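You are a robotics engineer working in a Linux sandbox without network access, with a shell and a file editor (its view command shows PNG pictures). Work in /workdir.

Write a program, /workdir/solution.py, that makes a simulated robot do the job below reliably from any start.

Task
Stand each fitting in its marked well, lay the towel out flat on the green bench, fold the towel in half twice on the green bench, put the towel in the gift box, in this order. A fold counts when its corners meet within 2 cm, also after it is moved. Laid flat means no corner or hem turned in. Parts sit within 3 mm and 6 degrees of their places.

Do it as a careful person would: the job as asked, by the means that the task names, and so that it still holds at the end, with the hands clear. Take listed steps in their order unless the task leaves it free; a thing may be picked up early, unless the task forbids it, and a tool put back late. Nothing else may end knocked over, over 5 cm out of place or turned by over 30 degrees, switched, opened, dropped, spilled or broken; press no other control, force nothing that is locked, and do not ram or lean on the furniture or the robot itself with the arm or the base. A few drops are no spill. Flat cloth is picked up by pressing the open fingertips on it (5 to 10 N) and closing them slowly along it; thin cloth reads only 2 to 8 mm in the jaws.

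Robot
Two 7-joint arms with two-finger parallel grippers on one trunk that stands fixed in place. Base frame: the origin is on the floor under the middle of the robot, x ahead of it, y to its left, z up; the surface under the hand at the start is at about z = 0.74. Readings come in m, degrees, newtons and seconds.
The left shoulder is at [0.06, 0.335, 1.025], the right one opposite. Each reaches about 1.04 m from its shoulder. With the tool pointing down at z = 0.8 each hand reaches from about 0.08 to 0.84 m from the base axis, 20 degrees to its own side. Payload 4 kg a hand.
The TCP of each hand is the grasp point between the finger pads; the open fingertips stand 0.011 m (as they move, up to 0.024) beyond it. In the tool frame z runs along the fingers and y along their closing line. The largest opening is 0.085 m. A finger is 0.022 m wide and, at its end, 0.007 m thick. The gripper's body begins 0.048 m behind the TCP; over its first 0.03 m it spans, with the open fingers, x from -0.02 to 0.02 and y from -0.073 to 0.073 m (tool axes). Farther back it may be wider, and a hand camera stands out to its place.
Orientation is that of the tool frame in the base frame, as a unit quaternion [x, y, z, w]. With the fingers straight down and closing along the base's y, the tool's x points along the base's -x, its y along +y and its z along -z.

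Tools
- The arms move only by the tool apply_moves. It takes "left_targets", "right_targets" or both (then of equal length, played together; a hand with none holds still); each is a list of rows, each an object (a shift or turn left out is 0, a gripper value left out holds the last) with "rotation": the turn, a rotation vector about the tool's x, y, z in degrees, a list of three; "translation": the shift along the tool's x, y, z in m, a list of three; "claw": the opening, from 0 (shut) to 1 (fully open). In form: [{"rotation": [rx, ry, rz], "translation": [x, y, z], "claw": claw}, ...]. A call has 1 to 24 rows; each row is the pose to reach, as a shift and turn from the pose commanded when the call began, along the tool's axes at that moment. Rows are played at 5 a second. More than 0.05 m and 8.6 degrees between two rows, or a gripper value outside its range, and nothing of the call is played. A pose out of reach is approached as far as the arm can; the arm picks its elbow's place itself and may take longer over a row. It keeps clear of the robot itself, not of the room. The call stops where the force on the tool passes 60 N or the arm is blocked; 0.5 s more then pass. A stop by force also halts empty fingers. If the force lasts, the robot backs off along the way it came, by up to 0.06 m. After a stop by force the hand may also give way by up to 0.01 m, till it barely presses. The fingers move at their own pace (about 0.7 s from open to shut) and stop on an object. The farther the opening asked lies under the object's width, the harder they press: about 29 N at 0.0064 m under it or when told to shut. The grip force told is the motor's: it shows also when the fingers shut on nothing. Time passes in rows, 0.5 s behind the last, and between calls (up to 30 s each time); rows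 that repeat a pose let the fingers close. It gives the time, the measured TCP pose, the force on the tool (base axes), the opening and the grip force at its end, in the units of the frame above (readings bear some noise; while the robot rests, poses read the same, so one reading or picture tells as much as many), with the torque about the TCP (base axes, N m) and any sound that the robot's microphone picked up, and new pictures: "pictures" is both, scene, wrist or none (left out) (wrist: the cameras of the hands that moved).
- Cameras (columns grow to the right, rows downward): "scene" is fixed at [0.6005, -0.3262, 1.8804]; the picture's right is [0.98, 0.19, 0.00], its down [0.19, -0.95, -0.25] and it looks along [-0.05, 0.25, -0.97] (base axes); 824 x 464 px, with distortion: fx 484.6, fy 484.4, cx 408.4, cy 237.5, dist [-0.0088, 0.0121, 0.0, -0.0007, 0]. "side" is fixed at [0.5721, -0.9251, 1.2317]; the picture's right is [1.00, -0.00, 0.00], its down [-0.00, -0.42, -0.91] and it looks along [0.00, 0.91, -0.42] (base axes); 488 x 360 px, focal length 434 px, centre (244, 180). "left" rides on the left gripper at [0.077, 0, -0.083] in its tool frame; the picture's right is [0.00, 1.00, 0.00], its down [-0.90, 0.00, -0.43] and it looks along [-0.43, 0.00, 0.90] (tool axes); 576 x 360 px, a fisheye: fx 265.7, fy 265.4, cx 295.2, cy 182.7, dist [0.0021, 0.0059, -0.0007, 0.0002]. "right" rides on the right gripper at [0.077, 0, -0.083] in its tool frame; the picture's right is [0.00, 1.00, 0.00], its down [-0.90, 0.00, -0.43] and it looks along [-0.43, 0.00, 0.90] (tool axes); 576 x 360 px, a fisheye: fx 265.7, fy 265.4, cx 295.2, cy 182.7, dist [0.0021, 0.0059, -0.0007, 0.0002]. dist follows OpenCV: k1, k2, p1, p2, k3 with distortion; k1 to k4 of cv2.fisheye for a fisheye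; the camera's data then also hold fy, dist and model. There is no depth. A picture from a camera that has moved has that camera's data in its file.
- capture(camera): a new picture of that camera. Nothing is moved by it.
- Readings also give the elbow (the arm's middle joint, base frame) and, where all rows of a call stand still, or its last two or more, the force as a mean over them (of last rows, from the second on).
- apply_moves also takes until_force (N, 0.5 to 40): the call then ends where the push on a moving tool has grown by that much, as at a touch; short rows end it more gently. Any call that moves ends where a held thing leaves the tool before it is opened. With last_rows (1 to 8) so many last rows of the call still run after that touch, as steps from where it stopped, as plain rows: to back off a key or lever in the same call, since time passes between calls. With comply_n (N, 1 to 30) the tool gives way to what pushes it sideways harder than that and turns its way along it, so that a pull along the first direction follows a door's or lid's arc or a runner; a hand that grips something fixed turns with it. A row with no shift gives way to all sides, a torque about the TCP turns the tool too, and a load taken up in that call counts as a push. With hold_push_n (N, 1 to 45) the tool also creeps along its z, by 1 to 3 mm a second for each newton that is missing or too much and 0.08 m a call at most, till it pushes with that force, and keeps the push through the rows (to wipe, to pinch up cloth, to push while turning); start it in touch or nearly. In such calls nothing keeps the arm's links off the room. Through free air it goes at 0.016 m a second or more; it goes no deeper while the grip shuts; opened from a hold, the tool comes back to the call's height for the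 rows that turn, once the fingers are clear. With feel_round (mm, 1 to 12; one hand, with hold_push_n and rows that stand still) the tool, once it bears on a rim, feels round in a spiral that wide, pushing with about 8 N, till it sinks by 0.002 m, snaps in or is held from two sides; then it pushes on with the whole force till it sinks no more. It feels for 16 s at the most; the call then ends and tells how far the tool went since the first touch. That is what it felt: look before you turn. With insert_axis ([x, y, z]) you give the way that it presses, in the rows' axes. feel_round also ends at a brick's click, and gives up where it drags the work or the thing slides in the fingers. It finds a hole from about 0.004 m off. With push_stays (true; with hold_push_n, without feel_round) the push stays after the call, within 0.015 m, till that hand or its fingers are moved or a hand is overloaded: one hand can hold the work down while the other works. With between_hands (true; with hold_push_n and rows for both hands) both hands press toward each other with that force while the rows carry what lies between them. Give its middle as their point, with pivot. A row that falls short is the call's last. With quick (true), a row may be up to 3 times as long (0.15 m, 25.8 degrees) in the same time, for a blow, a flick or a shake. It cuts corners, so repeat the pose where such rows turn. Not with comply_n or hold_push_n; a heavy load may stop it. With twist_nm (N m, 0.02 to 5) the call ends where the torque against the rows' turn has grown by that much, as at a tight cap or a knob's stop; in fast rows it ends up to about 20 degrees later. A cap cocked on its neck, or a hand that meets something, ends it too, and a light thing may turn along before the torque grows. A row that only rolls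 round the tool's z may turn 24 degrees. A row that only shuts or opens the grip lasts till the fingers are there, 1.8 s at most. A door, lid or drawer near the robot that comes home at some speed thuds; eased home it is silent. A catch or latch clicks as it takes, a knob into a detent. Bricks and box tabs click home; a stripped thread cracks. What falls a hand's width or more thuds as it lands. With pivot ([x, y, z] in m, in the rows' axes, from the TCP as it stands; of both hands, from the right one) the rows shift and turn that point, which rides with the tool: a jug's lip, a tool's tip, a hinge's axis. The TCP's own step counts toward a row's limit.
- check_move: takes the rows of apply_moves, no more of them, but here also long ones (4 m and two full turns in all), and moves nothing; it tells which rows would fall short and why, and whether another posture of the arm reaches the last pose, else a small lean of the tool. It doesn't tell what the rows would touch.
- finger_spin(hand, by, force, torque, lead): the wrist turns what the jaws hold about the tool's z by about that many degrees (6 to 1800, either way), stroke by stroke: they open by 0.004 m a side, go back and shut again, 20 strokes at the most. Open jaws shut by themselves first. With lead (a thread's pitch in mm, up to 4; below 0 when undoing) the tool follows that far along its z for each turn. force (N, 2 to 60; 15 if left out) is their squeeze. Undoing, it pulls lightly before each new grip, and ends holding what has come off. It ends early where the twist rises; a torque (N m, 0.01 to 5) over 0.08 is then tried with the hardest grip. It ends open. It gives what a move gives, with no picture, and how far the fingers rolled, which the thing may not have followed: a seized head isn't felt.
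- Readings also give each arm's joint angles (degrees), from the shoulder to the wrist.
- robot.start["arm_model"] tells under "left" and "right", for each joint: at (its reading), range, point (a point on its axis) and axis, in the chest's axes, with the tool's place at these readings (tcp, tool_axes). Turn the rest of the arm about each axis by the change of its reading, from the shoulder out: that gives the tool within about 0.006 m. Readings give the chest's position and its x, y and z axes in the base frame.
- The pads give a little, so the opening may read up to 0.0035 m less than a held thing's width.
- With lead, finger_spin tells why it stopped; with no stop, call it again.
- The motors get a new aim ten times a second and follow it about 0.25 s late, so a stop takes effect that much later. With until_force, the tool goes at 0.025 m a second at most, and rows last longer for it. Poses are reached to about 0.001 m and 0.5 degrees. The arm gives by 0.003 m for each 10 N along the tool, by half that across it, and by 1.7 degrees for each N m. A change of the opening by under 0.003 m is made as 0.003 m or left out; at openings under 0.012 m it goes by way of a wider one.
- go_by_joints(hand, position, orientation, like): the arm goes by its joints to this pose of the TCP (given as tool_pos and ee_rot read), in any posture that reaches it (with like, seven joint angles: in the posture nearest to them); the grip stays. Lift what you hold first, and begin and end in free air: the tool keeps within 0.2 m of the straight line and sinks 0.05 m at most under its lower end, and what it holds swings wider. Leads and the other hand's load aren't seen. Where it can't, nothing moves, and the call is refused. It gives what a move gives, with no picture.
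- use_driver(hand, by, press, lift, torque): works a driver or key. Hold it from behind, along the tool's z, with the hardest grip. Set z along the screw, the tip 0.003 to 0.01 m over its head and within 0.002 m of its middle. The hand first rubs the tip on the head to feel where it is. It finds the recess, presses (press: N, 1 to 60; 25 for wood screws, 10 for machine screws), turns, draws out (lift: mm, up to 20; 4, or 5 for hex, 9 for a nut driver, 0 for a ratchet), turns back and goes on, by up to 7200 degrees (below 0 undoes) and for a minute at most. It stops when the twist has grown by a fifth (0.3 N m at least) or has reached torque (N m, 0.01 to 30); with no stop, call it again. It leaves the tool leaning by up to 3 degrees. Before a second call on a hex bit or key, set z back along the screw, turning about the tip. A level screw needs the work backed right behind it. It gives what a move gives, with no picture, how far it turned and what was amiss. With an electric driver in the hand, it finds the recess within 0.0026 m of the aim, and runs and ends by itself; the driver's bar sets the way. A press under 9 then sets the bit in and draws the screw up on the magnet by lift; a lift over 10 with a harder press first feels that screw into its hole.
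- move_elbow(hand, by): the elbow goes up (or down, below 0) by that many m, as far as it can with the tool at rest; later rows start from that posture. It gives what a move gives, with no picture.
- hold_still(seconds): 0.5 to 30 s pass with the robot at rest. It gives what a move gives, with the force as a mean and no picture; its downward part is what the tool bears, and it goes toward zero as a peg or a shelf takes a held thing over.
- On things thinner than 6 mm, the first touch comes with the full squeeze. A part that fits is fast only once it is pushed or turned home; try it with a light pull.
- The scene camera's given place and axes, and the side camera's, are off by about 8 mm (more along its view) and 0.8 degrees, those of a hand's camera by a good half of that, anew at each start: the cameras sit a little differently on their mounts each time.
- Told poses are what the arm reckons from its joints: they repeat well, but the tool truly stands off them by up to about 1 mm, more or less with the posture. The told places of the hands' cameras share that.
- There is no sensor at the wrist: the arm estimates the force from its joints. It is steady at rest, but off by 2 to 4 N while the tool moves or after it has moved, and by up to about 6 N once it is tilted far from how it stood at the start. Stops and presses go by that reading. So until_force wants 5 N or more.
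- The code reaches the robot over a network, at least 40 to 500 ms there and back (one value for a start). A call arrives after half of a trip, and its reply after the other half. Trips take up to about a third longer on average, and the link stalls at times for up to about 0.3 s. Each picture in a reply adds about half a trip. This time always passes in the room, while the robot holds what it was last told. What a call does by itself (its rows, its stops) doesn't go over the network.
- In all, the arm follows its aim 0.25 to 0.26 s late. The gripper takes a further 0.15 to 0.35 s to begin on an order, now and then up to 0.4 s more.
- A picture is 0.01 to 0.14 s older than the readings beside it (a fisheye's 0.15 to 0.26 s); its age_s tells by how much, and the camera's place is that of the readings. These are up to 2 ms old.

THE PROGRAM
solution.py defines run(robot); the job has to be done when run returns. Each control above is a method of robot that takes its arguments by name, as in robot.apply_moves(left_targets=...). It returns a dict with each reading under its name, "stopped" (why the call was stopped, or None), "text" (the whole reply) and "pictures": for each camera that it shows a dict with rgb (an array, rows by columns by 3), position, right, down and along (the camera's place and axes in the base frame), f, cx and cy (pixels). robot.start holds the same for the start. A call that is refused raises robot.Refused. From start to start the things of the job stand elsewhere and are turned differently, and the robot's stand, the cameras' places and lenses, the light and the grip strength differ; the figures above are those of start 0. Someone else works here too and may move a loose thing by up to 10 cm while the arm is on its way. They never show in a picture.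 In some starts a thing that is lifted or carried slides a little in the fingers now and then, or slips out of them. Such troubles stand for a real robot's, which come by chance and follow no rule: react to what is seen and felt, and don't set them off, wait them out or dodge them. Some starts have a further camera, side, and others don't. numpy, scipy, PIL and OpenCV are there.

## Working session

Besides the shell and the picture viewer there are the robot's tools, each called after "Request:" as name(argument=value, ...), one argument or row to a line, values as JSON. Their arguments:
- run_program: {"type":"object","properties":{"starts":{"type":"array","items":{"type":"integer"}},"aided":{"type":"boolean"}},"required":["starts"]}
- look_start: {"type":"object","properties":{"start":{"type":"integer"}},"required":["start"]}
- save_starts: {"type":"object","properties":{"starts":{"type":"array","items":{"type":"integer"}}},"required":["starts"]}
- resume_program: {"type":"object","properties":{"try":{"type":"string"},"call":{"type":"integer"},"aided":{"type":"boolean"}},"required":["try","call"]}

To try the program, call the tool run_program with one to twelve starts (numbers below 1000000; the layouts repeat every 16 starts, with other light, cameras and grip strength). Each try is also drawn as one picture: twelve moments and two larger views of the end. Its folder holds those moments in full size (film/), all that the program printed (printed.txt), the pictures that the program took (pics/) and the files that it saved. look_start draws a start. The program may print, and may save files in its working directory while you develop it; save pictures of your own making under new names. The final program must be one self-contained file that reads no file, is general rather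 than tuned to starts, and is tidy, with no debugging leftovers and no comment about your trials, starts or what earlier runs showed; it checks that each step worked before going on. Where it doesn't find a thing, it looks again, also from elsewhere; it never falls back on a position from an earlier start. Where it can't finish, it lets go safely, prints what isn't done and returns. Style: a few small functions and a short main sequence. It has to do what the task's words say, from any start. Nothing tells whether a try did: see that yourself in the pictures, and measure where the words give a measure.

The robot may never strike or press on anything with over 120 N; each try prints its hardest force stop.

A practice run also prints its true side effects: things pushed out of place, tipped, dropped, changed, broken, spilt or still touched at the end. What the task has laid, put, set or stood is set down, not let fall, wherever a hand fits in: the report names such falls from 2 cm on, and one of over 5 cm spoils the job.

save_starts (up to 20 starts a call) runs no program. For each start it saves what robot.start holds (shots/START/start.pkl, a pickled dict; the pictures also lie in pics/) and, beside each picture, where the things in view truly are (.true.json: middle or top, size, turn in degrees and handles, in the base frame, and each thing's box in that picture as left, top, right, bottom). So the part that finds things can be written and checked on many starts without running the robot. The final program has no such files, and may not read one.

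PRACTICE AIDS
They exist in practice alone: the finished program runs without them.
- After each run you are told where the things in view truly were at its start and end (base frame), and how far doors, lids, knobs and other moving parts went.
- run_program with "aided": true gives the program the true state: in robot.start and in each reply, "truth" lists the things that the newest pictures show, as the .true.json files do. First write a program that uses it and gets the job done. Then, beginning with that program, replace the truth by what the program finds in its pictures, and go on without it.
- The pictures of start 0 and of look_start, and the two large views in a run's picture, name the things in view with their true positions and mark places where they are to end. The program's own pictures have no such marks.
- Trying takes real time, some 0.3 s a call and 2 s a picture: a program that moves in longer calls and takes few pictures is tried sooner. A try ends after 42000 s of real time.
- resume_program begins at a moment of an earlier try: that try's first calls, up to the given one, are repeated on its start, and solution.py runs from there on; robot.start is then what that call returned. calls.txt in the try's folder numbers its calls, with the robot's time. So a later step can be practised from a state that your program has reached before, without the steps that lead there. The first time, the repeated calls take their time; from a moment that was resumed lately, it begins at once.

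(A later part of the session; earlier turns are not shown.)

```bash
cd /workdir; cat dev/p2_*.py dev/p3_*.py
```

```text
# ---------------------------------------------------------------- bench and box

WELL_X = np.array([-0.093, -0.033, 0.027, 0.085])
WELL_Y = -0.094
WELL_RADII = np.array([0.0198, 0.0228, 0.0183, 0.0183])
WELL_KINDS = ("plug", "strainer", "hook", "hook")
FLOOR_Z, INSERT_Z, RIM_Z = BENCH_Z + 0.004, BENCH_Z + 0.014, BENCH_Z + 0.035
BOX_HALF = np.array([0.125, 0.131])
COMPARTMENT, COMPARTMENT_HALF = np.array([0.0, 0.0375]), np.array([0.121, 0.0895])
PATTERN_HALF = np.array([0.118, 0.124])
MOUNT_PLAY = np.repeat([0.005, 0.008], 3)


def on_box(box, xy):
    """Places given in the frame of a box (x, y, yaw), in the base frame."""
    return box[:2] + np.asarray(xy) @ along(np.array([box[2], box[2] + 90]))


def from_box(box, xy):
    return (xy - box[:2]) @ along(np.array([box[2], box[2] + 90])).T


def in_box(box, xy, margin=0.0):
    return (np.abs(from_box(box, xy)) < BOX_HALF + margin).all(-1)


def in_compartment(box, xy, margin=0.0):
    return (np.abs(from_box(box, xy) - COMPARTMENT) < COMPARTMENT_HALF + margin).all(-1)


def wells_of(box):
    return on_box(box, np.c_[WELL_X, np.full(4, WELL_Y)])


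def find_bench(views):
    """The low and high corner of the green top."""
    grid = Grid((0.05, -0.7), (1.15, 0.8), 0.004)
    seen = np.array([view.sees(grid.xy, BENCH_Z) for view in views])
    green = np.array([view.tints(grid.xy, BENCH_Z)[0] > -0.05 for view in views])
    top = largest(ndimage.binary_opening((green & seen).sum(0) > seen.sum(0) * 0.5, iterations=2))
    if top.sum() * grid.cell ** 2 < 0.2:
        raise Failed("the green bench isn't in sight")
    spans = []
    for other in (1, 0):
        across = seen.any(0) & (top.sum(1 - other, keepdims=True) * grid.cell > 0.2)
        spans.append(np.flatnonzero(top.sum(other) > 0.4 * across.sum(other) + 5)[[0, -1]])
    return grid.place(np.transpose(spans))


def box_pattern(cell, filled):
    """How the box looks from above: a light floor beside a dark insert with labels and wells, some filled."""
    x, y = np.moveaxis(Grid(-PATTERN_HALF, PATTERN_HALF + 0.001, cell).xy, -1, 0)
    pattern = (y > -0.059).astype(np.float32)
    for index, (well_x, radius) in enumerate(zip(WELL_X, WELL_RADII)):
        pattern[np.hypot(x - well_x, y - WELL_Y) < radius - 0.001] = 0.15 if index < filled else 0.8
        pattern[(np.abs(x - well_x - radius - 0.007) < 0.004) & (np.abs(y - WELL_Y) < 0.02)] = 0.4
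    return pattern - cv2.GaussianBlur(pattern, (0, 0), 8)


def find_box(view, near, within=0.13, filled=0):
    """The box (x, y, yaw) near a guess of it, or None."""
    own = Grid(-BOX_HALF - within, BOX_HALF + within, 0.002)
    pattern, best = box_pattern(own.cell, filled), (0.38, None)
    for yaw in near[2] + np.arange(-18, 19, 3):
        frame = np.r_[near[:2], yaw]
        places = on_box(frame, own.xy)
        light = np.log(view.colours(places, INSERT_Z)[..., 0] + 10)
        seen = view.sees(places, INSERT_Z).astype(np.float32)
        level = cv2.GaussianBlur(light * seen, (0, 0), 8) / (cv2.GaussianBlur(seen, (0, 0), 8) + 1e-3)
        detail = (light - level) * seen
        energy = cv2.matchTemplate(detail ** 2, np.ones_like(pattern), cv2.TM_CCORR)
        match = cv2.matchTemplate(detail, pattern, cv2.TM_CCORR) / np.sqrt((energy + 30) * (pattern ** 2).sum())
        if match.max() > best[0]:
            corner = own.place(np.unravel_index(match.argmax(), match.shape))
            best = match.max(), np.r_[on_box(frame, corner + PATTERN_HALF), yaw]
    return best[1]


def well_rim(view, centre, index):
    """Pixels round the light floor that shows in a well."""
    pixels = edge_ring(view, centre, WELL_RADII[index], FLOOR_Z + 0.005, lambda rgb: rgb[..., 0], 0.008, 0.005)
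    return pixels[view.sees(view.ground(pixels, INSERT_Z), INSERT_Z)]


def rim_misfit(view, pixels, centre, index):
    return np.maximum(*[norm(view.ground(pixels, z) - centre) for z in (FLOOR_Z, INSERT_Z)]) - WELL_RADII[index]


def calibrate(rig, box):
    """Corrects both hand cameras by looking at the wells from several sides; gives the box."""
    sightings = []
    for hand, turns in (("left", (45, -45)), ("right", (-80, 0, 80))):
        for turn in turns:
            view = rig.look_at(hand, wells_of(box).mean(0), 0.22, turn)
            seen = find_box(view, box, 0.03)
            if seen is not None:
                sightings.append((view, [well_rim(view, c, i) for i, c in enumerate(wells_of(seen))]))
        if hand == "left":
            rig.park(hand)

    if len(sightings) < 5:
        return None

    def errors(fixes, box, sways):
        views = [view.corrected(fixes[HANDS.index(view.hand)]) for view, _ in sightings]
        return np.concatenate([rim_misfit(view, rims[index], centre + sway, index)
                               for view, (_, rims), sway in zip(views, sightings, sways)
                               for index, centre in enumerate(wells_of(box))])

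    def parts(guess):
        return guess[:12].reshape(2, 6), guess[12:15], guess[15:].reshape(5, 2)

    def misfit(guess):
        fixes, _, sways = parts(guess)
        return np.r_[0.5 * np.tanh(errors(*parts(guess)) / 0.0006), (fixes / MOUNT_PLAY).ravel(), sways.ravel() / 0.0007]

    fixes, box, sways = parts(least_squares(misfit, np.r_[np.zeros(12), box, np.zeros(10)], x_scale="jac").x)
    if np.percentile(np.abs(errors(fixes, box, sways)), 75) > 0.001:
        return None
    rig.camera_fix = dict(zip(HANDS, fixes))
    return box


class Site:
    """The bench, the box, and the places where the towel is worked."""

    def __init__(self, bench, box):
        self.bench, self.box = bench, box

    @property
    def middle(self):
        return np.array([max(self.bench[0, 0] + 0.18, 0.49), min(self.box[1] + 0.37, self.bench[1, 1] - 0.26)])

    @property
    def hanging(self):
        return np.array([min(self.bench[1, 0] - 0.18, 0.66), self.middle[1] - 0.24])


def survey(rig):
    """Finds the bench and the box and calibrates the cameras."""
    rig.move({"left": pose_at((0.5, 0.22), 1.05, 0, 25), "right": pose_at((0.5, -0.18), 1.05, 0, 25)}, OPEN)
    views = [rig.look(hand) for hand in HANDS]
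    bench = find_bench(views)
    for arm in rig.arms.values():
        arm.walls = bench[1]
    for share in ((0.25, 0.25), (0.3, 0.45), (0.6, 0.3), (0.25, 0.25)):
        spot = bench[0] + share * (bench[1] - bench[0])
        views.append(rig.look_at("right", spot, 0.4))
        box = find_box(views[-1], np.r_[spot, 0], 0.2)
        if box is not None:
            rig.park("right")
            box = calibrate(rig, box)
        if box is not None:
            return Site(find_bench([view.corrected(rig.camera_fix[view.hand]) for view in views]), box)
    raise Failed("the gift box isn't found")


def follow_box(rig, site, filled):
    """Looks whether the box has been moved, and notes its new place."""
    rig.park("left")
    for turn in (0, -50, 50):
        box = find_box(rig.look_at("right", site.box[:2], 0.36, turn), site.box, filled=filled)
        if box is not None:
            if norm(box[:2] - site.box[:2]) > 0.005 or abs(box[2] - site.box[2]) > 4:
                site.box = box
            return
    raise Failed("the gift box isn't found again")


# ---------------------------------------------------------------- fittings

Shape = collections.namedtuple("Shape", "foot_radius foot_height grip_height dip profile")
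SHAPES = {
    "plug": Shape(0.019, 0.012, 0.028, 28, ((0, 19), (12, 19), (13, 5), (27, 5), (28, 8), (34, 8))),
    "strainer": Shape(0.022, 0.010, 0.029, 34, ((0, 22), (10, 22), (11, 5), (29, 5), (30, 7), (36, 7))),
    "hook": Shape(0.0175, 0.005, 0.032, 12, ((0, 17.5), (2, 17.5), (13, 7), (28, 7), (29, 11), (38, 11)))}
PAD = (0, 0, 0.017)
CARRY = 0.046
LOOKOUTS = (("right", (0.72, 0.25)), ("right", (0.45, 0.1)), ("left", (0.6, 0.6)), ("right", (0.8, 0.1)), ("left", (0.3, 0.6)))


def find_fittings(view, site, kind):
    """The rough places of loose things on the bench that may be a fitting of some kind, the likeliest first."""
    grid, z = Grid(site.bench[0] + 0.012, site.bench[1] - 0.012, 0.0015), BENCH_Z + 0.012
    greenness, warmth, light = view.tints(grid.xy, z)
    unseen = ndimage.binary_dilation(~view.sees(grid.xy, z), iterations=2)
    blocked = in_box(site.box, grid.xy, 0.003) | ndimage.binary_dilation(warmth > 0.6, iterations=4)
    blocked |= in_box(site.box, view.position[:2] + (grid.xy - view.position[:2])
                      * (view.position[2] - RIM_Z) / (view.position[2] - z), 0.003)
    teal = (greenness > 0.12) & (warmth < -0.2)
    odd = ndimage.binary_closing(((greenness < -0.06) | teal | (light < -1.0)) & ~blocked, iterations=2)
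    found = []
    for thinnest, smallest in ((4, 0.0004), (2, 0.00012)):
        labels, count = ndimage.label(ndimage.binary_opening(ndimage.binary_fill_holes(odd), iterations=thinnest))
        for blob in (labels == label for label in range(1, count + 1)):
            place = grid.xy[blob].mean(0)
            known = any(norm(place - other) < 0.03 for *_, other in found)
            if smallest < blob.sum() * grid.cell ** 2 < 0.004 and not unseen[blob].any() and not known:
                darkest, dark, brightest = np.percentile(light[blob], [10, 30, 95])
                if teal[blob].mean() > 0.08:
                    found.append((0, True, (place + grid.xy[blob & teal].mean(0)) / 2))
                elif darkest < -0.15 and brightest > darkest + 0.2 and np.median(greenness[blob]) < -0.05:
                    found.append((dark - thinnest, False, place))
    return [place for _, hook, place in sorted(found, key=lambda entry: entry[0]) if hook == (kind == "hook")]


def centre_of(view, kind, guess):
    """The exact middle of a fitting's round foot in a picture from above, or None."""
    z, radius = BENCH_Z + SHAPES[kind].foot_height, SHAPES[kind].foot_radius

    def unlike_bench(rgb):
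        shade = np.log(rgb + 8) - np.log(rgb[:, -8:].mean(1, keepdims=True) + 8)
        return np.tanh(2 * np.abs(shade.mean(-1)) + 6 * norm(shade - shade.mean(-1, keepdims=True)))

    for span in (0.009, 0.005, 0.003):
        edge = view.ground(edge_ring(view, guess, radius, z, unlike_bench, span, span + 0.002), z)
        if len(edge) < 20:
            return None
        fit = least_squares(lambda c: norm(edge - c[:2]) - c[2], np.r_[guess, radius], loss="cauchy", f_scale=0.0005)
        guess = fit.x[:2]
    return guess if abs(fit.x[2] - radius) < 0.0015 and np.median(np.abs(fit.fun)) < 0.0007 else None


def edges_of(view, kind, head, way, z):
    """The edges that a fitting shows, in mm round its head; if it is tipped, that points toward a bearing."""
    heights, radii = np.transpose(SHAPES[kind].profile) / 1000
    level, steep = along(-90 if way is None else SHAPES[kind].dip)
    axis, side = np.r_[level * along(way or 0), -steep], np.r_[along((way or 0) + 90), 0]
    steps = np.linspace(0, heights[-1], 60)[:, None, None]
    points = (steps - heights[-1] + 0.004) * axis \
        + np.interp(steps, heights, radii) * (along(np.arange(0, 360, 15)) @ [side, np.cross(axis, side)])
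    pixels = view.pixels(head + points[..., :2], BENCH_Z + points[..., 2] - points[..., 2].min())
    rings = (view.ground(pixels, z) - head) * 1000 + 50
    whole, upper_end = np.zeros((2, 101, 101), np.uint8)
    for picture, parts in ((whole, rings), (upper_end, rings[-1:] if way is None else rings[:1])):
        for part in parts:
            cv2.fillConvexPoly(picture, np.int32(part[:, ::-1] * 16), 1, shift=4)
    return np.maximum(*(ndimage.gaussian_gradient_magnitude(np.float32(picture), 1) for picture in (whole, 0.6 * upper_end)))


def head_of(view, kind, guess):
    """The place of a fitting's head, and its bearing from the foot if it is tipped."""
    grid, z, fits = Grid(guess - 0.08, guess + 0.08, 0.001), BENCH_Z + 0.013, []
    slopes = [ndimage.gaussian_gradient_magnitude(tint, 0.6) for tint in view.tints(grid.xy, z)]
    edges = np.tanh(np.average(slopes, 0, (8, 1, 1)) / 0.012).astype(np.float32)
    for name, way in itertools.product(("plug", "strainer") if kind == "plug" else (kind,), (None, *range(0, 360, 6))):
        near = guess if way is None else guess + 0.012 * along(way)
        match = cv2.matchTemplate(edges, edges_of(view, name, near, way, z), cv2.TM_CCOEFF_NORMED)
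        fits.append((match.max(), name, grid.place(np.unravel_index(match.argmax(), match.shape)) + 0.05, way))
    score, name, head, way = max(fits, key=lambda fit: fit[0])
    if score < 0.33 or name != kind:
        raise Mishap(f"that isn't the {kind}")
    return head, way


def holding(kind, xy, foot_z, heading, tilt):
    """The pose in which the pads hold a fitting by its head."""
    return pose_at(xy, foot_z + SHAPES[kind].grip_height, heading, tilt, point=PAD)


def grip_head(rig, hand, pose):
    """Comes down round a fitting's head and closes on it; tells whether it is held."""
    rig.move({hand: shifted(pose, z=0.03)}, 0.042, rest=1)
    if rig.move({hand: pose}, step=0.005, until_force=8):
        return False
    rig.move({hand: pose})
    rig.stay([hand], [0.03, 0.02, 0.0], rows=3)
    return 0.007 < rig.width(hand) < 0.026


def draw_into_reach(rig, hand, place):
    """Draws a tipped fitting over the bench toward the middle of the arm's reach, turning it a little."""
    arm = rig.arms[hand]
    azimuth = arm.azimuth(place)
    shift = 0.06 * np.sign(0.55 - norm(place - arm.points[1, :2])) * along(azimuth)
    above, down, drawn = arm.first_fit(
        [pose_at(place + share * shift, BENCH_Z + up, azimuth + 30 * share, tilt, point=PAD)
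         for share, up in ((0, 0.11), (0, 0.012), (1, 0.016))] for tilt in (10, 20, 0, 30, 40))[1]
    rig.travel(hand, above, [down, drawn], 0.075)
    rig.move({hand: shifted(down, z=0.035)}, 0.075)
    if not rig.move({hand: down}, step=0.005, until_force=8):
        rig.stay([hand], [0.055, 0.035, 0.015], rows=4)
        rig.move({hand: drawn}, step=0.005, until_force=10)
    rig.stay([hand], 0.075)
    rig.lift([hand], 0.07)


def set_upright(rig, hand, kind, head, way):
    """Takes a tipped fitting by its head and tilts the hand till the foot is down."""
    arm = rig.arms[hand]
    azimuth = arm.azimuth(head)
    slack, (above, down, *swing, standing) = arm.first_fit(
        [*(pose_at(head, BENCH_Z + up, azimuth + heading, tilt, point=PAD)
           for up, heading in ((0.1, turn), (0.007 - 0.00018 * tilt, turn), (0.04, turn), (0.045, end))),
         *(holding(kind, head, BENCH_Z + up, azimuth + end, min(tilt + 80, 65)) for up in (0.018, 0.002))]
        for tilt in (-25, -12, 0) for turn in wrap(way - azimuth + np.array([0, 12, -12]))
        for end in np.sign(turn) * np.array([40, 0]))
    if slack < 0.005:
        draw_into_reach(rig, hand, head - 0.01 * along(way))
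        return
    rig.travel(hand, above, [down, *swing, standing], OPEN)
    if grip_head(rig, hand, down) and not rig.move({hand: swing}, step=0.015):
        rig.move({hand: standing}, step=0.003, until_force=6)
    rig.stay([hand], [0.03, 0.045], rows=2)
    lifted = shifted(rig.pose(hand), z=0.08)
    rig.move({hand: [lifted, np.r_[lifted[:4], 10, 0]]}, step=0.025)


def round_box(box, place, well):
    """The stations of a way to a well that keeps a carried fitting over the bench, beside the box."""
    (x, y), (far, side) = from_box(box, place), BOX_HALF + 0.05
    corners = [(far, side)] * int(y > BOX_HALF[1] and x < far) + [(far, -side)] * int(y > -BOX_HALF[1])
    return on_box(box, corners + [(from_box(box, well)[0] - 0.02, -side)])


def plan_carry(rig, site, kind, place, well):
    """A hand and its poses: looking at the fitting, gripping, carrying, before the well, over it, in it."""
    def ways(arm):
        for swing in (0, -30, 30, -60, 60, -90, 90, -120, 120, -150, 150, 180, -180):
            for tilt in (25, 35, 15, 45):
                first, second = arm.azimuth(place), arm.azimuth(well) + swing
                stations = [place, *round_box(site.box, place, well), well - 0.05 * along(second), well]
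                headings = [*np.linspace(first, second, len(stations) - 2), second, second]
                yield [pose_at(place, BENCH_Z + 0.18, first, tilt, point=CAMERA),
                       holding(kind, place, BENCH_Z, first, tilt),
                       *(holding(kind, xy, BENCH_Z + CARRY, heading, tilt) for xy, heading in zip(stations, headings)),
                       holding(kind, well, FLOOR_Z, second, tilt)]

    plans = []
    for hand in ("right", "left"):
        rig.park(OTHER[hand])
        plans.append((*rig.arms[hand].first_fit(ways(rig.arms[hand])), hand))
        if plans[-1][0] >= 0.006:
            break
    slack, poses, hand = max(plans, key=lambda plan: plan[0])
    if slack < 0:
        raise Mishap(f"the {kind} is out of reach")
    return hand, poses


def pick_fitting(rig, site, kind, place, well):
    """Follows a fitting if it was moved, rights it if it tipped, and lifts it; gives the hand and its poses."""
    for _ in range(8):
        hand, poses = plan_carry(rig, site, kind, place, well)
        rig.park(OTHER[hand])
        rig.travel(hand, poses[0], poses[1:], OPEN)
        view = rig.look(hand)
        near = [xy for xy in find_fittings(view, site, kind) if norm(xy - place) < 0.15]
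        if not near:
            break
        place = min(near, key=lambda xy: norm(xy - place))
        if norm(place - view.position[:2]) > 0.02:
            continue
        centre = centre_of(view, kind, place)
        head, way = head_of(view, kind, place) if centre is None else (centre, None)
        if way is not None:
            set_upright(rig, hand, kind, head, way)
            continue
        poses[1:3] = [holding(kind, head, BENCH_Z + up, *poses[1][3:5]) for up in (0, CARRY)]
        if grip_head(rig, hand, poses[1]) and not rig.move({hand: poses[2]}, step=0.015):
            return hand, poses[1:]
        let_go(rig, hand)
    raise Mishap(f"the {kind} wasn't picked up")


def let_go(rig, hand):
    rig.stay([hand], min(max(rig.width(hand) + 0.009, 0.02), OPEN))
    rig.lift([hand], 0.06)


def well_centre(view, box, index):
    """The middle of a well in a picture from above, or None."""
    centre = wells_of(box)[index]
    for _ in range(2):
        rim = well_rim(view, centre, index)
        if len(rim) < 20:
            return None
        fit = least_squares(lambda c: rim_misfit(view, rim, c, index), centre, loss="cauchy", f_scale=0.0004)
        centre = fit.x
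    return centre if np.median(np.abs(fit.fun)) < 0.0006 else None


def seat_fitting(rig, hand, seated):
    """Lowers a held fitting into its well; tells whether it went all the way down."""
    rig.move({hand: shifted(seated, z=0.013)}, step=0.015)
    rig.move({hand: shifted(seated, z=0.012)})
    rig.move({hand: shifted(seated, z=-0.002)}, step=0.002, until_force=6)
    return rig.pose(hand)[2] < seated[2] + 0.004 and rig.width(hand) > 0.007


def stand_fitting(rig, site, index, place):
    """Takes the fitting at a place to a well, or back to where it stood if it won't go in."""
    kind, well = WELL_KINDS[index], wells_of(site.box)[index]
    hand, (gripped, *route, over, seated) = pick_fitting(rig, site, kind, place, well)
    if not rig.move({hand: route}, step=0.03):
        centre = well_centre(rig.look(hand), site.box, index)
        if centre is not None and not rig.move({hand: shifted(over, centre - well)}, step=0.02):
            if seat_fitting(rig, hand, shifted(seated, centre - well)):
                let_go(rig, hand)
                return
    if rig.width(hand) > 0.007:
        rig.lift([hand], over[2] - rig.pose(hand)[2])
        if not rig.move({hand: [*route[::-1], shifted(gripped, z=0.012)]}, step=0.025):
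            rig.move({hand: shifted(gripped, z=-0.002)}, step=0.002, until_force=6)
    let_go(rig, hand)
    follow_box(rig, site, index)
    raise Mishap(f"the {kind} didn't get into its well")


def stand_fittings(rig, site):
    for index, kind in enumerate(WELL_KINDS):
        tried = 0
        for hand, share in LOOKOUTS * 4:
            try:
                rig.park(OTHER[hand])
                places = find_fittings(rig.look_at(hand, site.bench[0] + share * np.ptp(site.bench, axis=0), 0.36), site, kind)
                if places:
                    stand_fitting(rig, site, index, places[tried % len(places)])
                    break
            except Mishap:
                tried += 1
        else:
            raise Failed(f"the {kind} isn't in its well")
```

```bash
cd /workdir; cat dev/p4_*.py dev/p5_*.py
```

```text
# ---------------------------------------------------------------- seeing the towel

CLOTH_Z = BENCH_Z + 0.004
Corner = collections.namedtuple("Corner", "point edges angle clean")


class Outline:
    """The towel's outline, seen from above in one or more pictures."""

    def __init__(self, views, bench):
        self.grid = Grid(bench[0] - 0.02, bench[1], 0.0015)
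        self.views = views
        cloth, bare, seen = np.zeros((3, *self.grid.xy.shape[:2]), bool)
        for view in views:
            greenness, warmth, light = view.tints(self.grid.xy, CLOTH_Z)
            sees = view.sees(self.grid.xy, CLOTH_Z)
            seen |= sees
            cloth |= sees & (warmth > 0.7)
            bare |= sees & (warmth < 0.3) & (greenness > -0.08) & (light > -0.9)
        self.mask = ndimage.binary_fill_holes(largest(ndimage.binary_opening(cloth & ~bare, iterations=2)))
        self.area = self.mask.sum() * self.grid.cell ** 2
        self.line = self.trace() if self.area > 0.002 else np.zeros((0, 2))
        self.hidden = self.at(ndimage.binary_dilation(~seen, iterations=5), self.line)
        self.middle = self.grid.xy[self.mask].sum(0) / max(self.mask.sum(), 1)

    def trace(self):
        """Points round the outline, 2 mm apart and anticlockwise."""
        ring = max(cv2.findContours(self.mask.astype(np.uint8), cv2.RETR_EXTERNAL, cv2.CHAIN_APPROX_NONE)[0], key=len)
        ring = ndimage.gaussian_filter1d(self.grid.place(ring[:, 0, ::-1]), 1.5, axis=0, mode="wrap")
        way = np.r_[0, np.cumsum(norm(np.diff(ring, axis=0)))]
        return np.stack([np.interp(np.arange(0, way[-1], 0.002), way, side) for side in ring.T], -1)

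    def at(self, raster, xy):
        return ndimage.map_coordinates(raster, np.moveaxis(xy - self.grid.low, -1, 0) / self.grid.cell, order=0)

    def corners(self):
        """The outline's tips; a clean one is square and has straight edges."""
        ahead, behind = (np.roll(self.line, shift, 0) - self.line for shift in (-14, 14))
        angles = np.degrees(np.arctan2(cross(ahead, behind), (ahead * behind).sum(1))) % 360
        found = []
        for index in np.flatnonzero((angles < 135) & (angles == ndimage.minimum_filter1d(angles, 25, mode="wrap"))):
            sides = [self.line[(index + way * np.arange(4, 26)) % len(self.line)] for way in (1, -1)]
            edges = np.array([unit(side[11:].mean(0) - side[:11].mean(0)) for side in sides])
            angle = wrap(bearing(edges[1]) - bearing(edges[0]))
            wavy = max(np.std(cross(side, edge)) for side, edge in zip(sides, edges))
            point, clean = self.line[index], abs(angle - 90) < 17 and wavy < 0.0015
            if clean:
                middles = [side.mean(0) for side in sides]
                point = middles[0] + edges[0] * cross(middles[1] - middles[0], edges[1]) / cross(*edges)
                clean = norm(point - self.line[index]) < 0.008
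            if not self.hidden[index]:
                found.append(Corner(point if clean else self.line[index], edges, angle, clean))
        return found

    def hem(self, start, end):
        """The share of the way between two places along which the outline's border or a hem on the cloth shows."""
        way = unit(end - start)
        places = start + np.arange(0.05, norm(end - start) - 0.05, 0.002)[:, None, None] * way \
            + np.arange(-0.036, 0.036, 0.001)[:, None] * along(bearing(way) + 90)
        cloth = self.at(self.mask, places)
        shows = ndimage.morphological_gradient(np.float32(cloth), (1, 5))
        for view in self.views:
            light = np.log(view.colours(places, CLOTH_Z + 0.003)[..., :2].sum(-1) + 16)
            detail = np.abs(ndimage.gaussian_filter(light, (2, 1.2), order=(0, 2))) * view.sees(places, CLOTH_Z)
            shows = np.maximum(shows, np.clip(detail / (3 * np.median(detail[cloth]) + 0.003) - 0.5, 0, 1) * cloth)
        offsets = np.abs(np.linspace(-1, 1, shows.shape[1]))
        best = -100.0 * (offsets > 0.6)
        for row in shows:
            best = row + np.maximum(best, ndimage.maximum_filter1d(best, 3) - 0.2)
        return best[offsets < 0.6].max() / len(shows)

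    def rectangle(self):
        """The middle, the unit axes (short side, long side) and the size of the rectangle that fits best."""
        turn = cv2.minAreaRect((self.line * 1000).astype(np.float32))[2]
        axes = along(np.array([turn, turn + 90]))
        axes = axes[np.argsort(np.ptp(self.line @ axes.T, axis=0))]
        own = self.line @ axes.T
        share = np.abs(own - (own.min(0) + own.max(0)) / 2) / np.ptp(own, axis=0)
        sides = np.array([[np.median(own[(share.argmax(1) == k) & (sign * (own[:, k] - own[:, k].mean()) > 0), k])
                           for k in (0, 1)] for sign in (-1, 1)])
        return sides.mean(0) @ axes, axes, sides[1] - sides[0]

    def end(self, side):
        """The middle of the rectangle's left or right short side, and the way out of it."""
        centre, (across, length), _ = self.rectangle()
        outward = length * np.sign(length[1]) * side
        aside, out = (self.line - centre) @ across, (self.line - centre) @ outward
        reach = np.median(out[(out > 0) & (np.abs(aside) < 0.03)])
        flanks = [np.median(aside[(np.abs(out - reach + 0.03) < 0.018) & (sign * aside > 0)]) for sign in (1, -1)]
        return centre + np.mean(flanks) * across + reach * outward, outward


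def hanging_tips(view, under):
    """Rays (origin, point) to the low tips of the towel that hangs over a place."""
    grid = Grid((-0.2, BENCH_Z + 0.05), (0.2, 1.3), 0.0015)
    xy, z = under + grid.xy[..., :1] * along(bearing(under - view.position[:2]) + 90), grid.xy[..., 1]
    cloth = largest(ndimage.binary_opening(view.sees(xy, z) & (view.tints(xy, z)[1] > 0.42)))
    if cloth.any(0).sum() < 25:
        return []
    hem = np.where(cloth.any(1), cloth.argmax(1), len(z[0]))
    lows, count = ndimage.label((hem <= ndimage.minimum_filter1d(hem, 31) + 1) & (hem < hem.min() + 40))
    columns = [int(np.flatnonzero(lows == label).mean()) for label in range(1, count + 1)]
    return [(view.position, np.r_[xy[column, 0], z[0, hem[column]]]) for column in columns]


def meeting(rays):
    """The place nearest to some rays (origin, point), and by how much it misses them."""
    across = [np.eye(3) - np.outer(unit(point - origin), unit(point - origin)) for origin, point in rays]
    place = np.linalg.solve(sum(across), sum(plane @ origin for plane, (origin, _) in zip(across, rays)))
    return place, max(norm(plane @ (place - origin)) for plane, (origin, _) in zip(across, rays))


# ---------------------------------------------------------------- handling the towel

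TOWEL = np.array([0.27, 0.4])
HANG_Z = 1.39
SKIM = np.array([(1.45, 1.1), (1.0, 0.94), (0.6, 0.74), (0.28, 0.42), (0.08, 0.14), (0, 0)])
DRAG = np.array([(1.45, 1.05), (1.2, 0.8), (0.8, 0.55), (0.4, 0.32), (0.1, 0.12), (0, 0)])
HIGH = np.array([(1.0, 2.2), (1.0, 1.0), (0, 0)])
OVER_RIM = np.array([(1.35, 1.27), (0.81, 0.84), (0.16, 0.24), (0, 0)])


def holds(rig, hands):
    return all(0.0012 < rig.width(hand) < 0.04 for hand in hands)


def reaching(arm, xy, z, heading, tilt=0.0):
    """A pose for the fingertips at a place, the fingers leaning outward as much as the arm needs."""
    outward, scored = along(arm.azimuth(xy) - heading), []
    for lean in (0, 10, -10, 20, -20, 30, 40, 50, 60, 70):
        pose = pose_at(xy, z, heading, tilt + lean * outward[0], lean * outward[1])
        scored.append((min(arm.slack(arm.posture(pose), NOTHING), 0.06) - abs(lean) * 5e-4, pose))
    return max(scored, key=lambda entry: entry[0])[1]


def scan(rig, hand, site, centre, distance=0.42):
    """The towel's outline, from two pictures round a place and more of what these don't show."""
    outline = Outline([rig.look_at(hand, centre + (shift, 0), distance) for shift in (0.0, -0.3 * distance)], site.bench)
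    for turn in (0, 30):
        if outline.hidden.any():
            spot = np.minimum(outline.line[outline.hidden][0], site.bench[1] - 0.12)
            outline = Outline([*outline.views, rig.look_at(hand, spot, 0.35, turn)], site.bench)
    return outline


def pinch_pose(arm, xy, closing, heading=None, onward=np.zeros(6)):
    """A pose with both fingertips on the bench that closes along a direction and leaves room for a move onward."""
    wanted = arm.azimuth(xy) if heading is None else heading
    nearest = wanted + wrap(bearing(closing) + 90 - wanted, 180)
    headings = [nearest, nearest - np.sign(nearest - wanted) * 180][:1 + (heading is None)]
    poses = (pose_at(xy, BENCH_Z, turn, tilt) for turn in headings for tilt in (0, 10, -10, 20, -20, 30, -30))
    slack, way = arm.first_fit(([shifted(pose, z=0.11), pose, pose + onward] for pose in poses), 0.03)
    if slack < 0:
        raise Mishap("the towel is out of reach")
    return way[1]


def pinch(rig, grasps, opening, force=7, step=0.0):
    """Presses the open fingertips down and closes them along the cloth; a grasp is a hand's pose and its drift meanwhile.

    At the edge of a stack the hand leans, so that the finger behind slides a step lower, on the bench.
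    """
    def stance(hand, tip, share=0.0, up=0.0):
        pose, drift = grasps[hand]
        lean = np.sign(drift @ along(pose[3] + 90)) * step / max(opening * (1 - share) + 0.007, 0.042)
        return pose_at(tip[:2] + share * drift, tip[2] + up, *pose[3:5], np.degrees(lean))

    for hand, (pose, _) in grasps.items():
        aim = pose[:3] + axes_of(pose)[:, 2] * FINGERTIP
        rig.travel(hand, stance(hand, aim, up=0.11), [stance(hand, aim)], opening)
        rig.move({hand: stance(hand, aim, up=0.035)}, opening, step=0.025, rest=1)
        rig.move({hand: stance(hand, aim, up=-0.012)}, step=0.005, until_force=6)
    shares = np.r_[0, 0, np.linspace(0, 1, 9)]
    rig.move({hand: [stance(hand, rig.tip(hand), share) for share in shares] for hand in grasps},
             opening * (1 - np.r_[shares[1:], 1]), hold_push_n=force)
    if max(rig.width(hand) for hand in grasps) > 0.03:
        rig.stay(grasps, 0.0, hold_push_n=force)
    rig.move({hand: pose_at(rig.tip(hand), rig.tip(hand)[2] + 0.008, *pose[3:5]) for hand, (pose, _) in grasps.items()})
    if not holds(rig, grasps):
        raise Mishap("the pinch took no cloth")


def carry(rig, ways, step=0.04, rest=0):
    rig.make_room(ways)
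    if rig.move(ways, step=step, rest=rest, ease=True) or not holds(rig, ways):
        raise Mishap("the towel left a hand")


def release(rig, hands, opening=0.04):
    rig.stay(hands, opening)
    rig.lift(hands, 0.09)


def unpinch(rig, hand, opening, drift, force=6):
    """Sets a pleat down and spreads it out again with the fingertips."""
    rig.move({hand: shifted(rig.pose(hand), z=-0.03)}, step=0.004, until_force=5)
    touch = rig.pose(hand)
    shares = np.linspace(0, 1, 9)[1:]
    rig.move({hand: [shifted(touch, share * np.array(drift)) for share in np.r_[0, shares]]},
             np.r_[0.006 + (opening - 0.006) * shares, opening], hold_push_n=force)
    rig.lift([hand], 0.06)


def hang(rig, site, hand):
    """Lifts the towel with one hand till it hangs free."""
    arm, tip = rig.arms[hand], rig.tip(hand)
    start = np.r_[np.minimum(tip[:2], arm.walls - 0.19), max(tip[2], 1.05), rig.pose(hand)[3]]
    end = np.r_[site.hanging, HANG_Z, arm.azimuth(site.hanging)]
    stations = np.linspace(start, end, 4) if tip[2] < 1.05 else [end]
    carry(rig, {hand: [reaching(arm, station[:2], *station[2:]) for station in stations]})


def facing(arm, place, back=0.0, aside=0.0, tilt=75):
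    """A pose with the fingers nearly level, for taking cloth that hangs at a place."""
    heading = arm.azimuth(place) + (45 if arm.side < 0 else -33)
    xy = place[:2] - back * along(heading) - aside * arm.side * along(heading + 90)
    return pose_at(xy, place[2], heading, tilt, point=(0, 0, 0.008))


def find_lowest(rig, hand, guess):
    """The lowest tip of the hanging towel from two sides, or None."""
    rays, under = [], rig.tip(OTHER[hand])[:2]
    for aside, up in ((-0.045, 0.0), (0.045, 0.03)):
        rig.move({hand: facing(rig.arms[hand], guess + (0, 0, up), 0.12, aside)})
        rays.append(hanging_tips(rig.look(hand), guess[:2]))
    met = [meeting(pair) for pair in itertools.product(*rays)]
    met = [(place[2] + 5 * miss, place) for place, miss in met if miss < 0.008 and norm(place[:2] - under) < 0.16]
    return min(met, key=lambda entry: entry[0])[1] if met else None


def take_lowest(rig, hand):
    """Takes the lowest tip of the towel that hangs from the other hand; gives the span between the hands."""
    arm, upper = rig.arms[hand], OTHER[hand]
    guess = np.r_[rig.tip(upper)[:2], 1.0]
    rig.travel(hand, facing(arm, guess, 0.12, -0.045), grip=OPEN)
    for attempt in range(6):
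        tip = find_lowest(rig, hand, guess)
        if tip is None or tip[2] > 1.08:
            if rig.tip(upper)[2] > 1.2:
                carry(rig, {upper: shifted(rig.pose(upper), z=-0.08)})
            continue
        settled, guess = norm(tip - guess) < 0.02 or attempt > 3, np.r_[tip[:2], max(tip[2], 0.88)]
        if settled:
            rig.move({hand: [facing(arm, guess + (0, 0, 0.022), back) for back in (0.07, 0)]}, step=0.02, rest=1)
            rig.stay([hand], 0.0)
            if holds(rig, [hand]):
                return norm(rig.tip(upper) - rig.tip(hand))
            rig.move({hand: facing(arm, guess, 0.12)}, OPEN)
    raise Mishap("the hanging corner wasn't caught")


def half_level(rig, lower, span):
    """Where the fingertips go to turn the cloth between an upper and a lower hand half way to level."""
    middle, slope = (rig.tip("left") + rig.tip("right")) / 2, 35 if lower == "right" else -35
    return {hand: middle + arm.side * span / 2 * np.r_[0, along(slope)] for hand, arm in rig.arms.items()}


def hand_over(rig, site, lower, span):
    """Brings both hands to one height, and lets the towel hang from the one that was the lower."""
    upper, places = OTHER[lower], half_level(rig, lower, 0.9 * span)
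    level = {hand: np.r_[site.hanging + (0, arm.side * min(0.4 * span, 0.1)), 1.27] for hand, arm in rig.arms.items()}
    carry(rig, {hand: [facing(arm, place[hand], tilt=65) for place in (places, level)] for hand, arm in rig.arms.items()})
    rig.stay([upper], OPEN)
    retreat = {upper: [facing(rig.arms[upper], level[upper] - (0, 0, down), 0.1) for down in (0.03, 0.15)]}
    rig.make_room(retreat)
    rig.move(retreat)
    hang(rig, site, lower)


def lay(rig, ends, way, drop, headings, tilt=0.0, low=0.012, path=SKIM):
    """Lifts the towel till it hangs by a drop, and draws it out one way as the hands come down to their ends."""
    top = BENCH_Z + max(drop + 0.05, drop * path[0, 1])

    def poses(hand):
        arm, here, heading = rig.arms[hand], rig.tip(hand), rig.pose(hand)[3]
        start = ends[hand] - drop * path[0, 0] * way
        shift = start - here[:2]
        middle = here[:2] + shift / 2
        if len(ends) > 1:
            apart = here[:2] - rig.tip(OTHER[hand])[:2] + ends[hand] - ends[OTHER[hand]]
            middle += unit(apart) * (norm(ends["left"] - ends["right"]) / 2 - norm(apart) / 4)
        there = [(np.minimum(here[:2], arm.walls - 0.14), top, heading)] if min(rig.tip(held)[2] for held in ends) < 0.85 else []
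        there += [(middle, (max(here[2], top) + top) / 2, (heading + headings[hand]) / 2), (start, top, headings[hand])]
        down = [(ends[hand] - drop * short * way, BENCH_Z + max(drop * up, low), headings[hand]) for short, up in path]
        return [[reaching(arm, *station, tilt) for station in leg] for leg in (there, down)]

    ways = {hand: poses(hand) for hand in ends}
    carry(rig, {hand: ways[hand][0] for hand in ends}, rest=2)
    carry(rig, {hand: ways[hand][1] for hand in ends}, step=0.03)


def lay_between(rig, end, way, drop, span=None, headings=None, line=90, **options):
    """Lays the towel toward a bearing with both hands, the line from right to left turned to another."""
    apart = (rig.tip("left") - rig.tip("right"))[:2]
    half = (span or norm(apart)) / 2 * along(line)
    headings = {**{hand: rig.pose(hand)[3] + wrap(line - bearing(apart)) for hand in HANDS}, **(headings or {})}
    lay(rig, {"left": end + half, "right": end - half}, along(way), drop, headings, **options)
```

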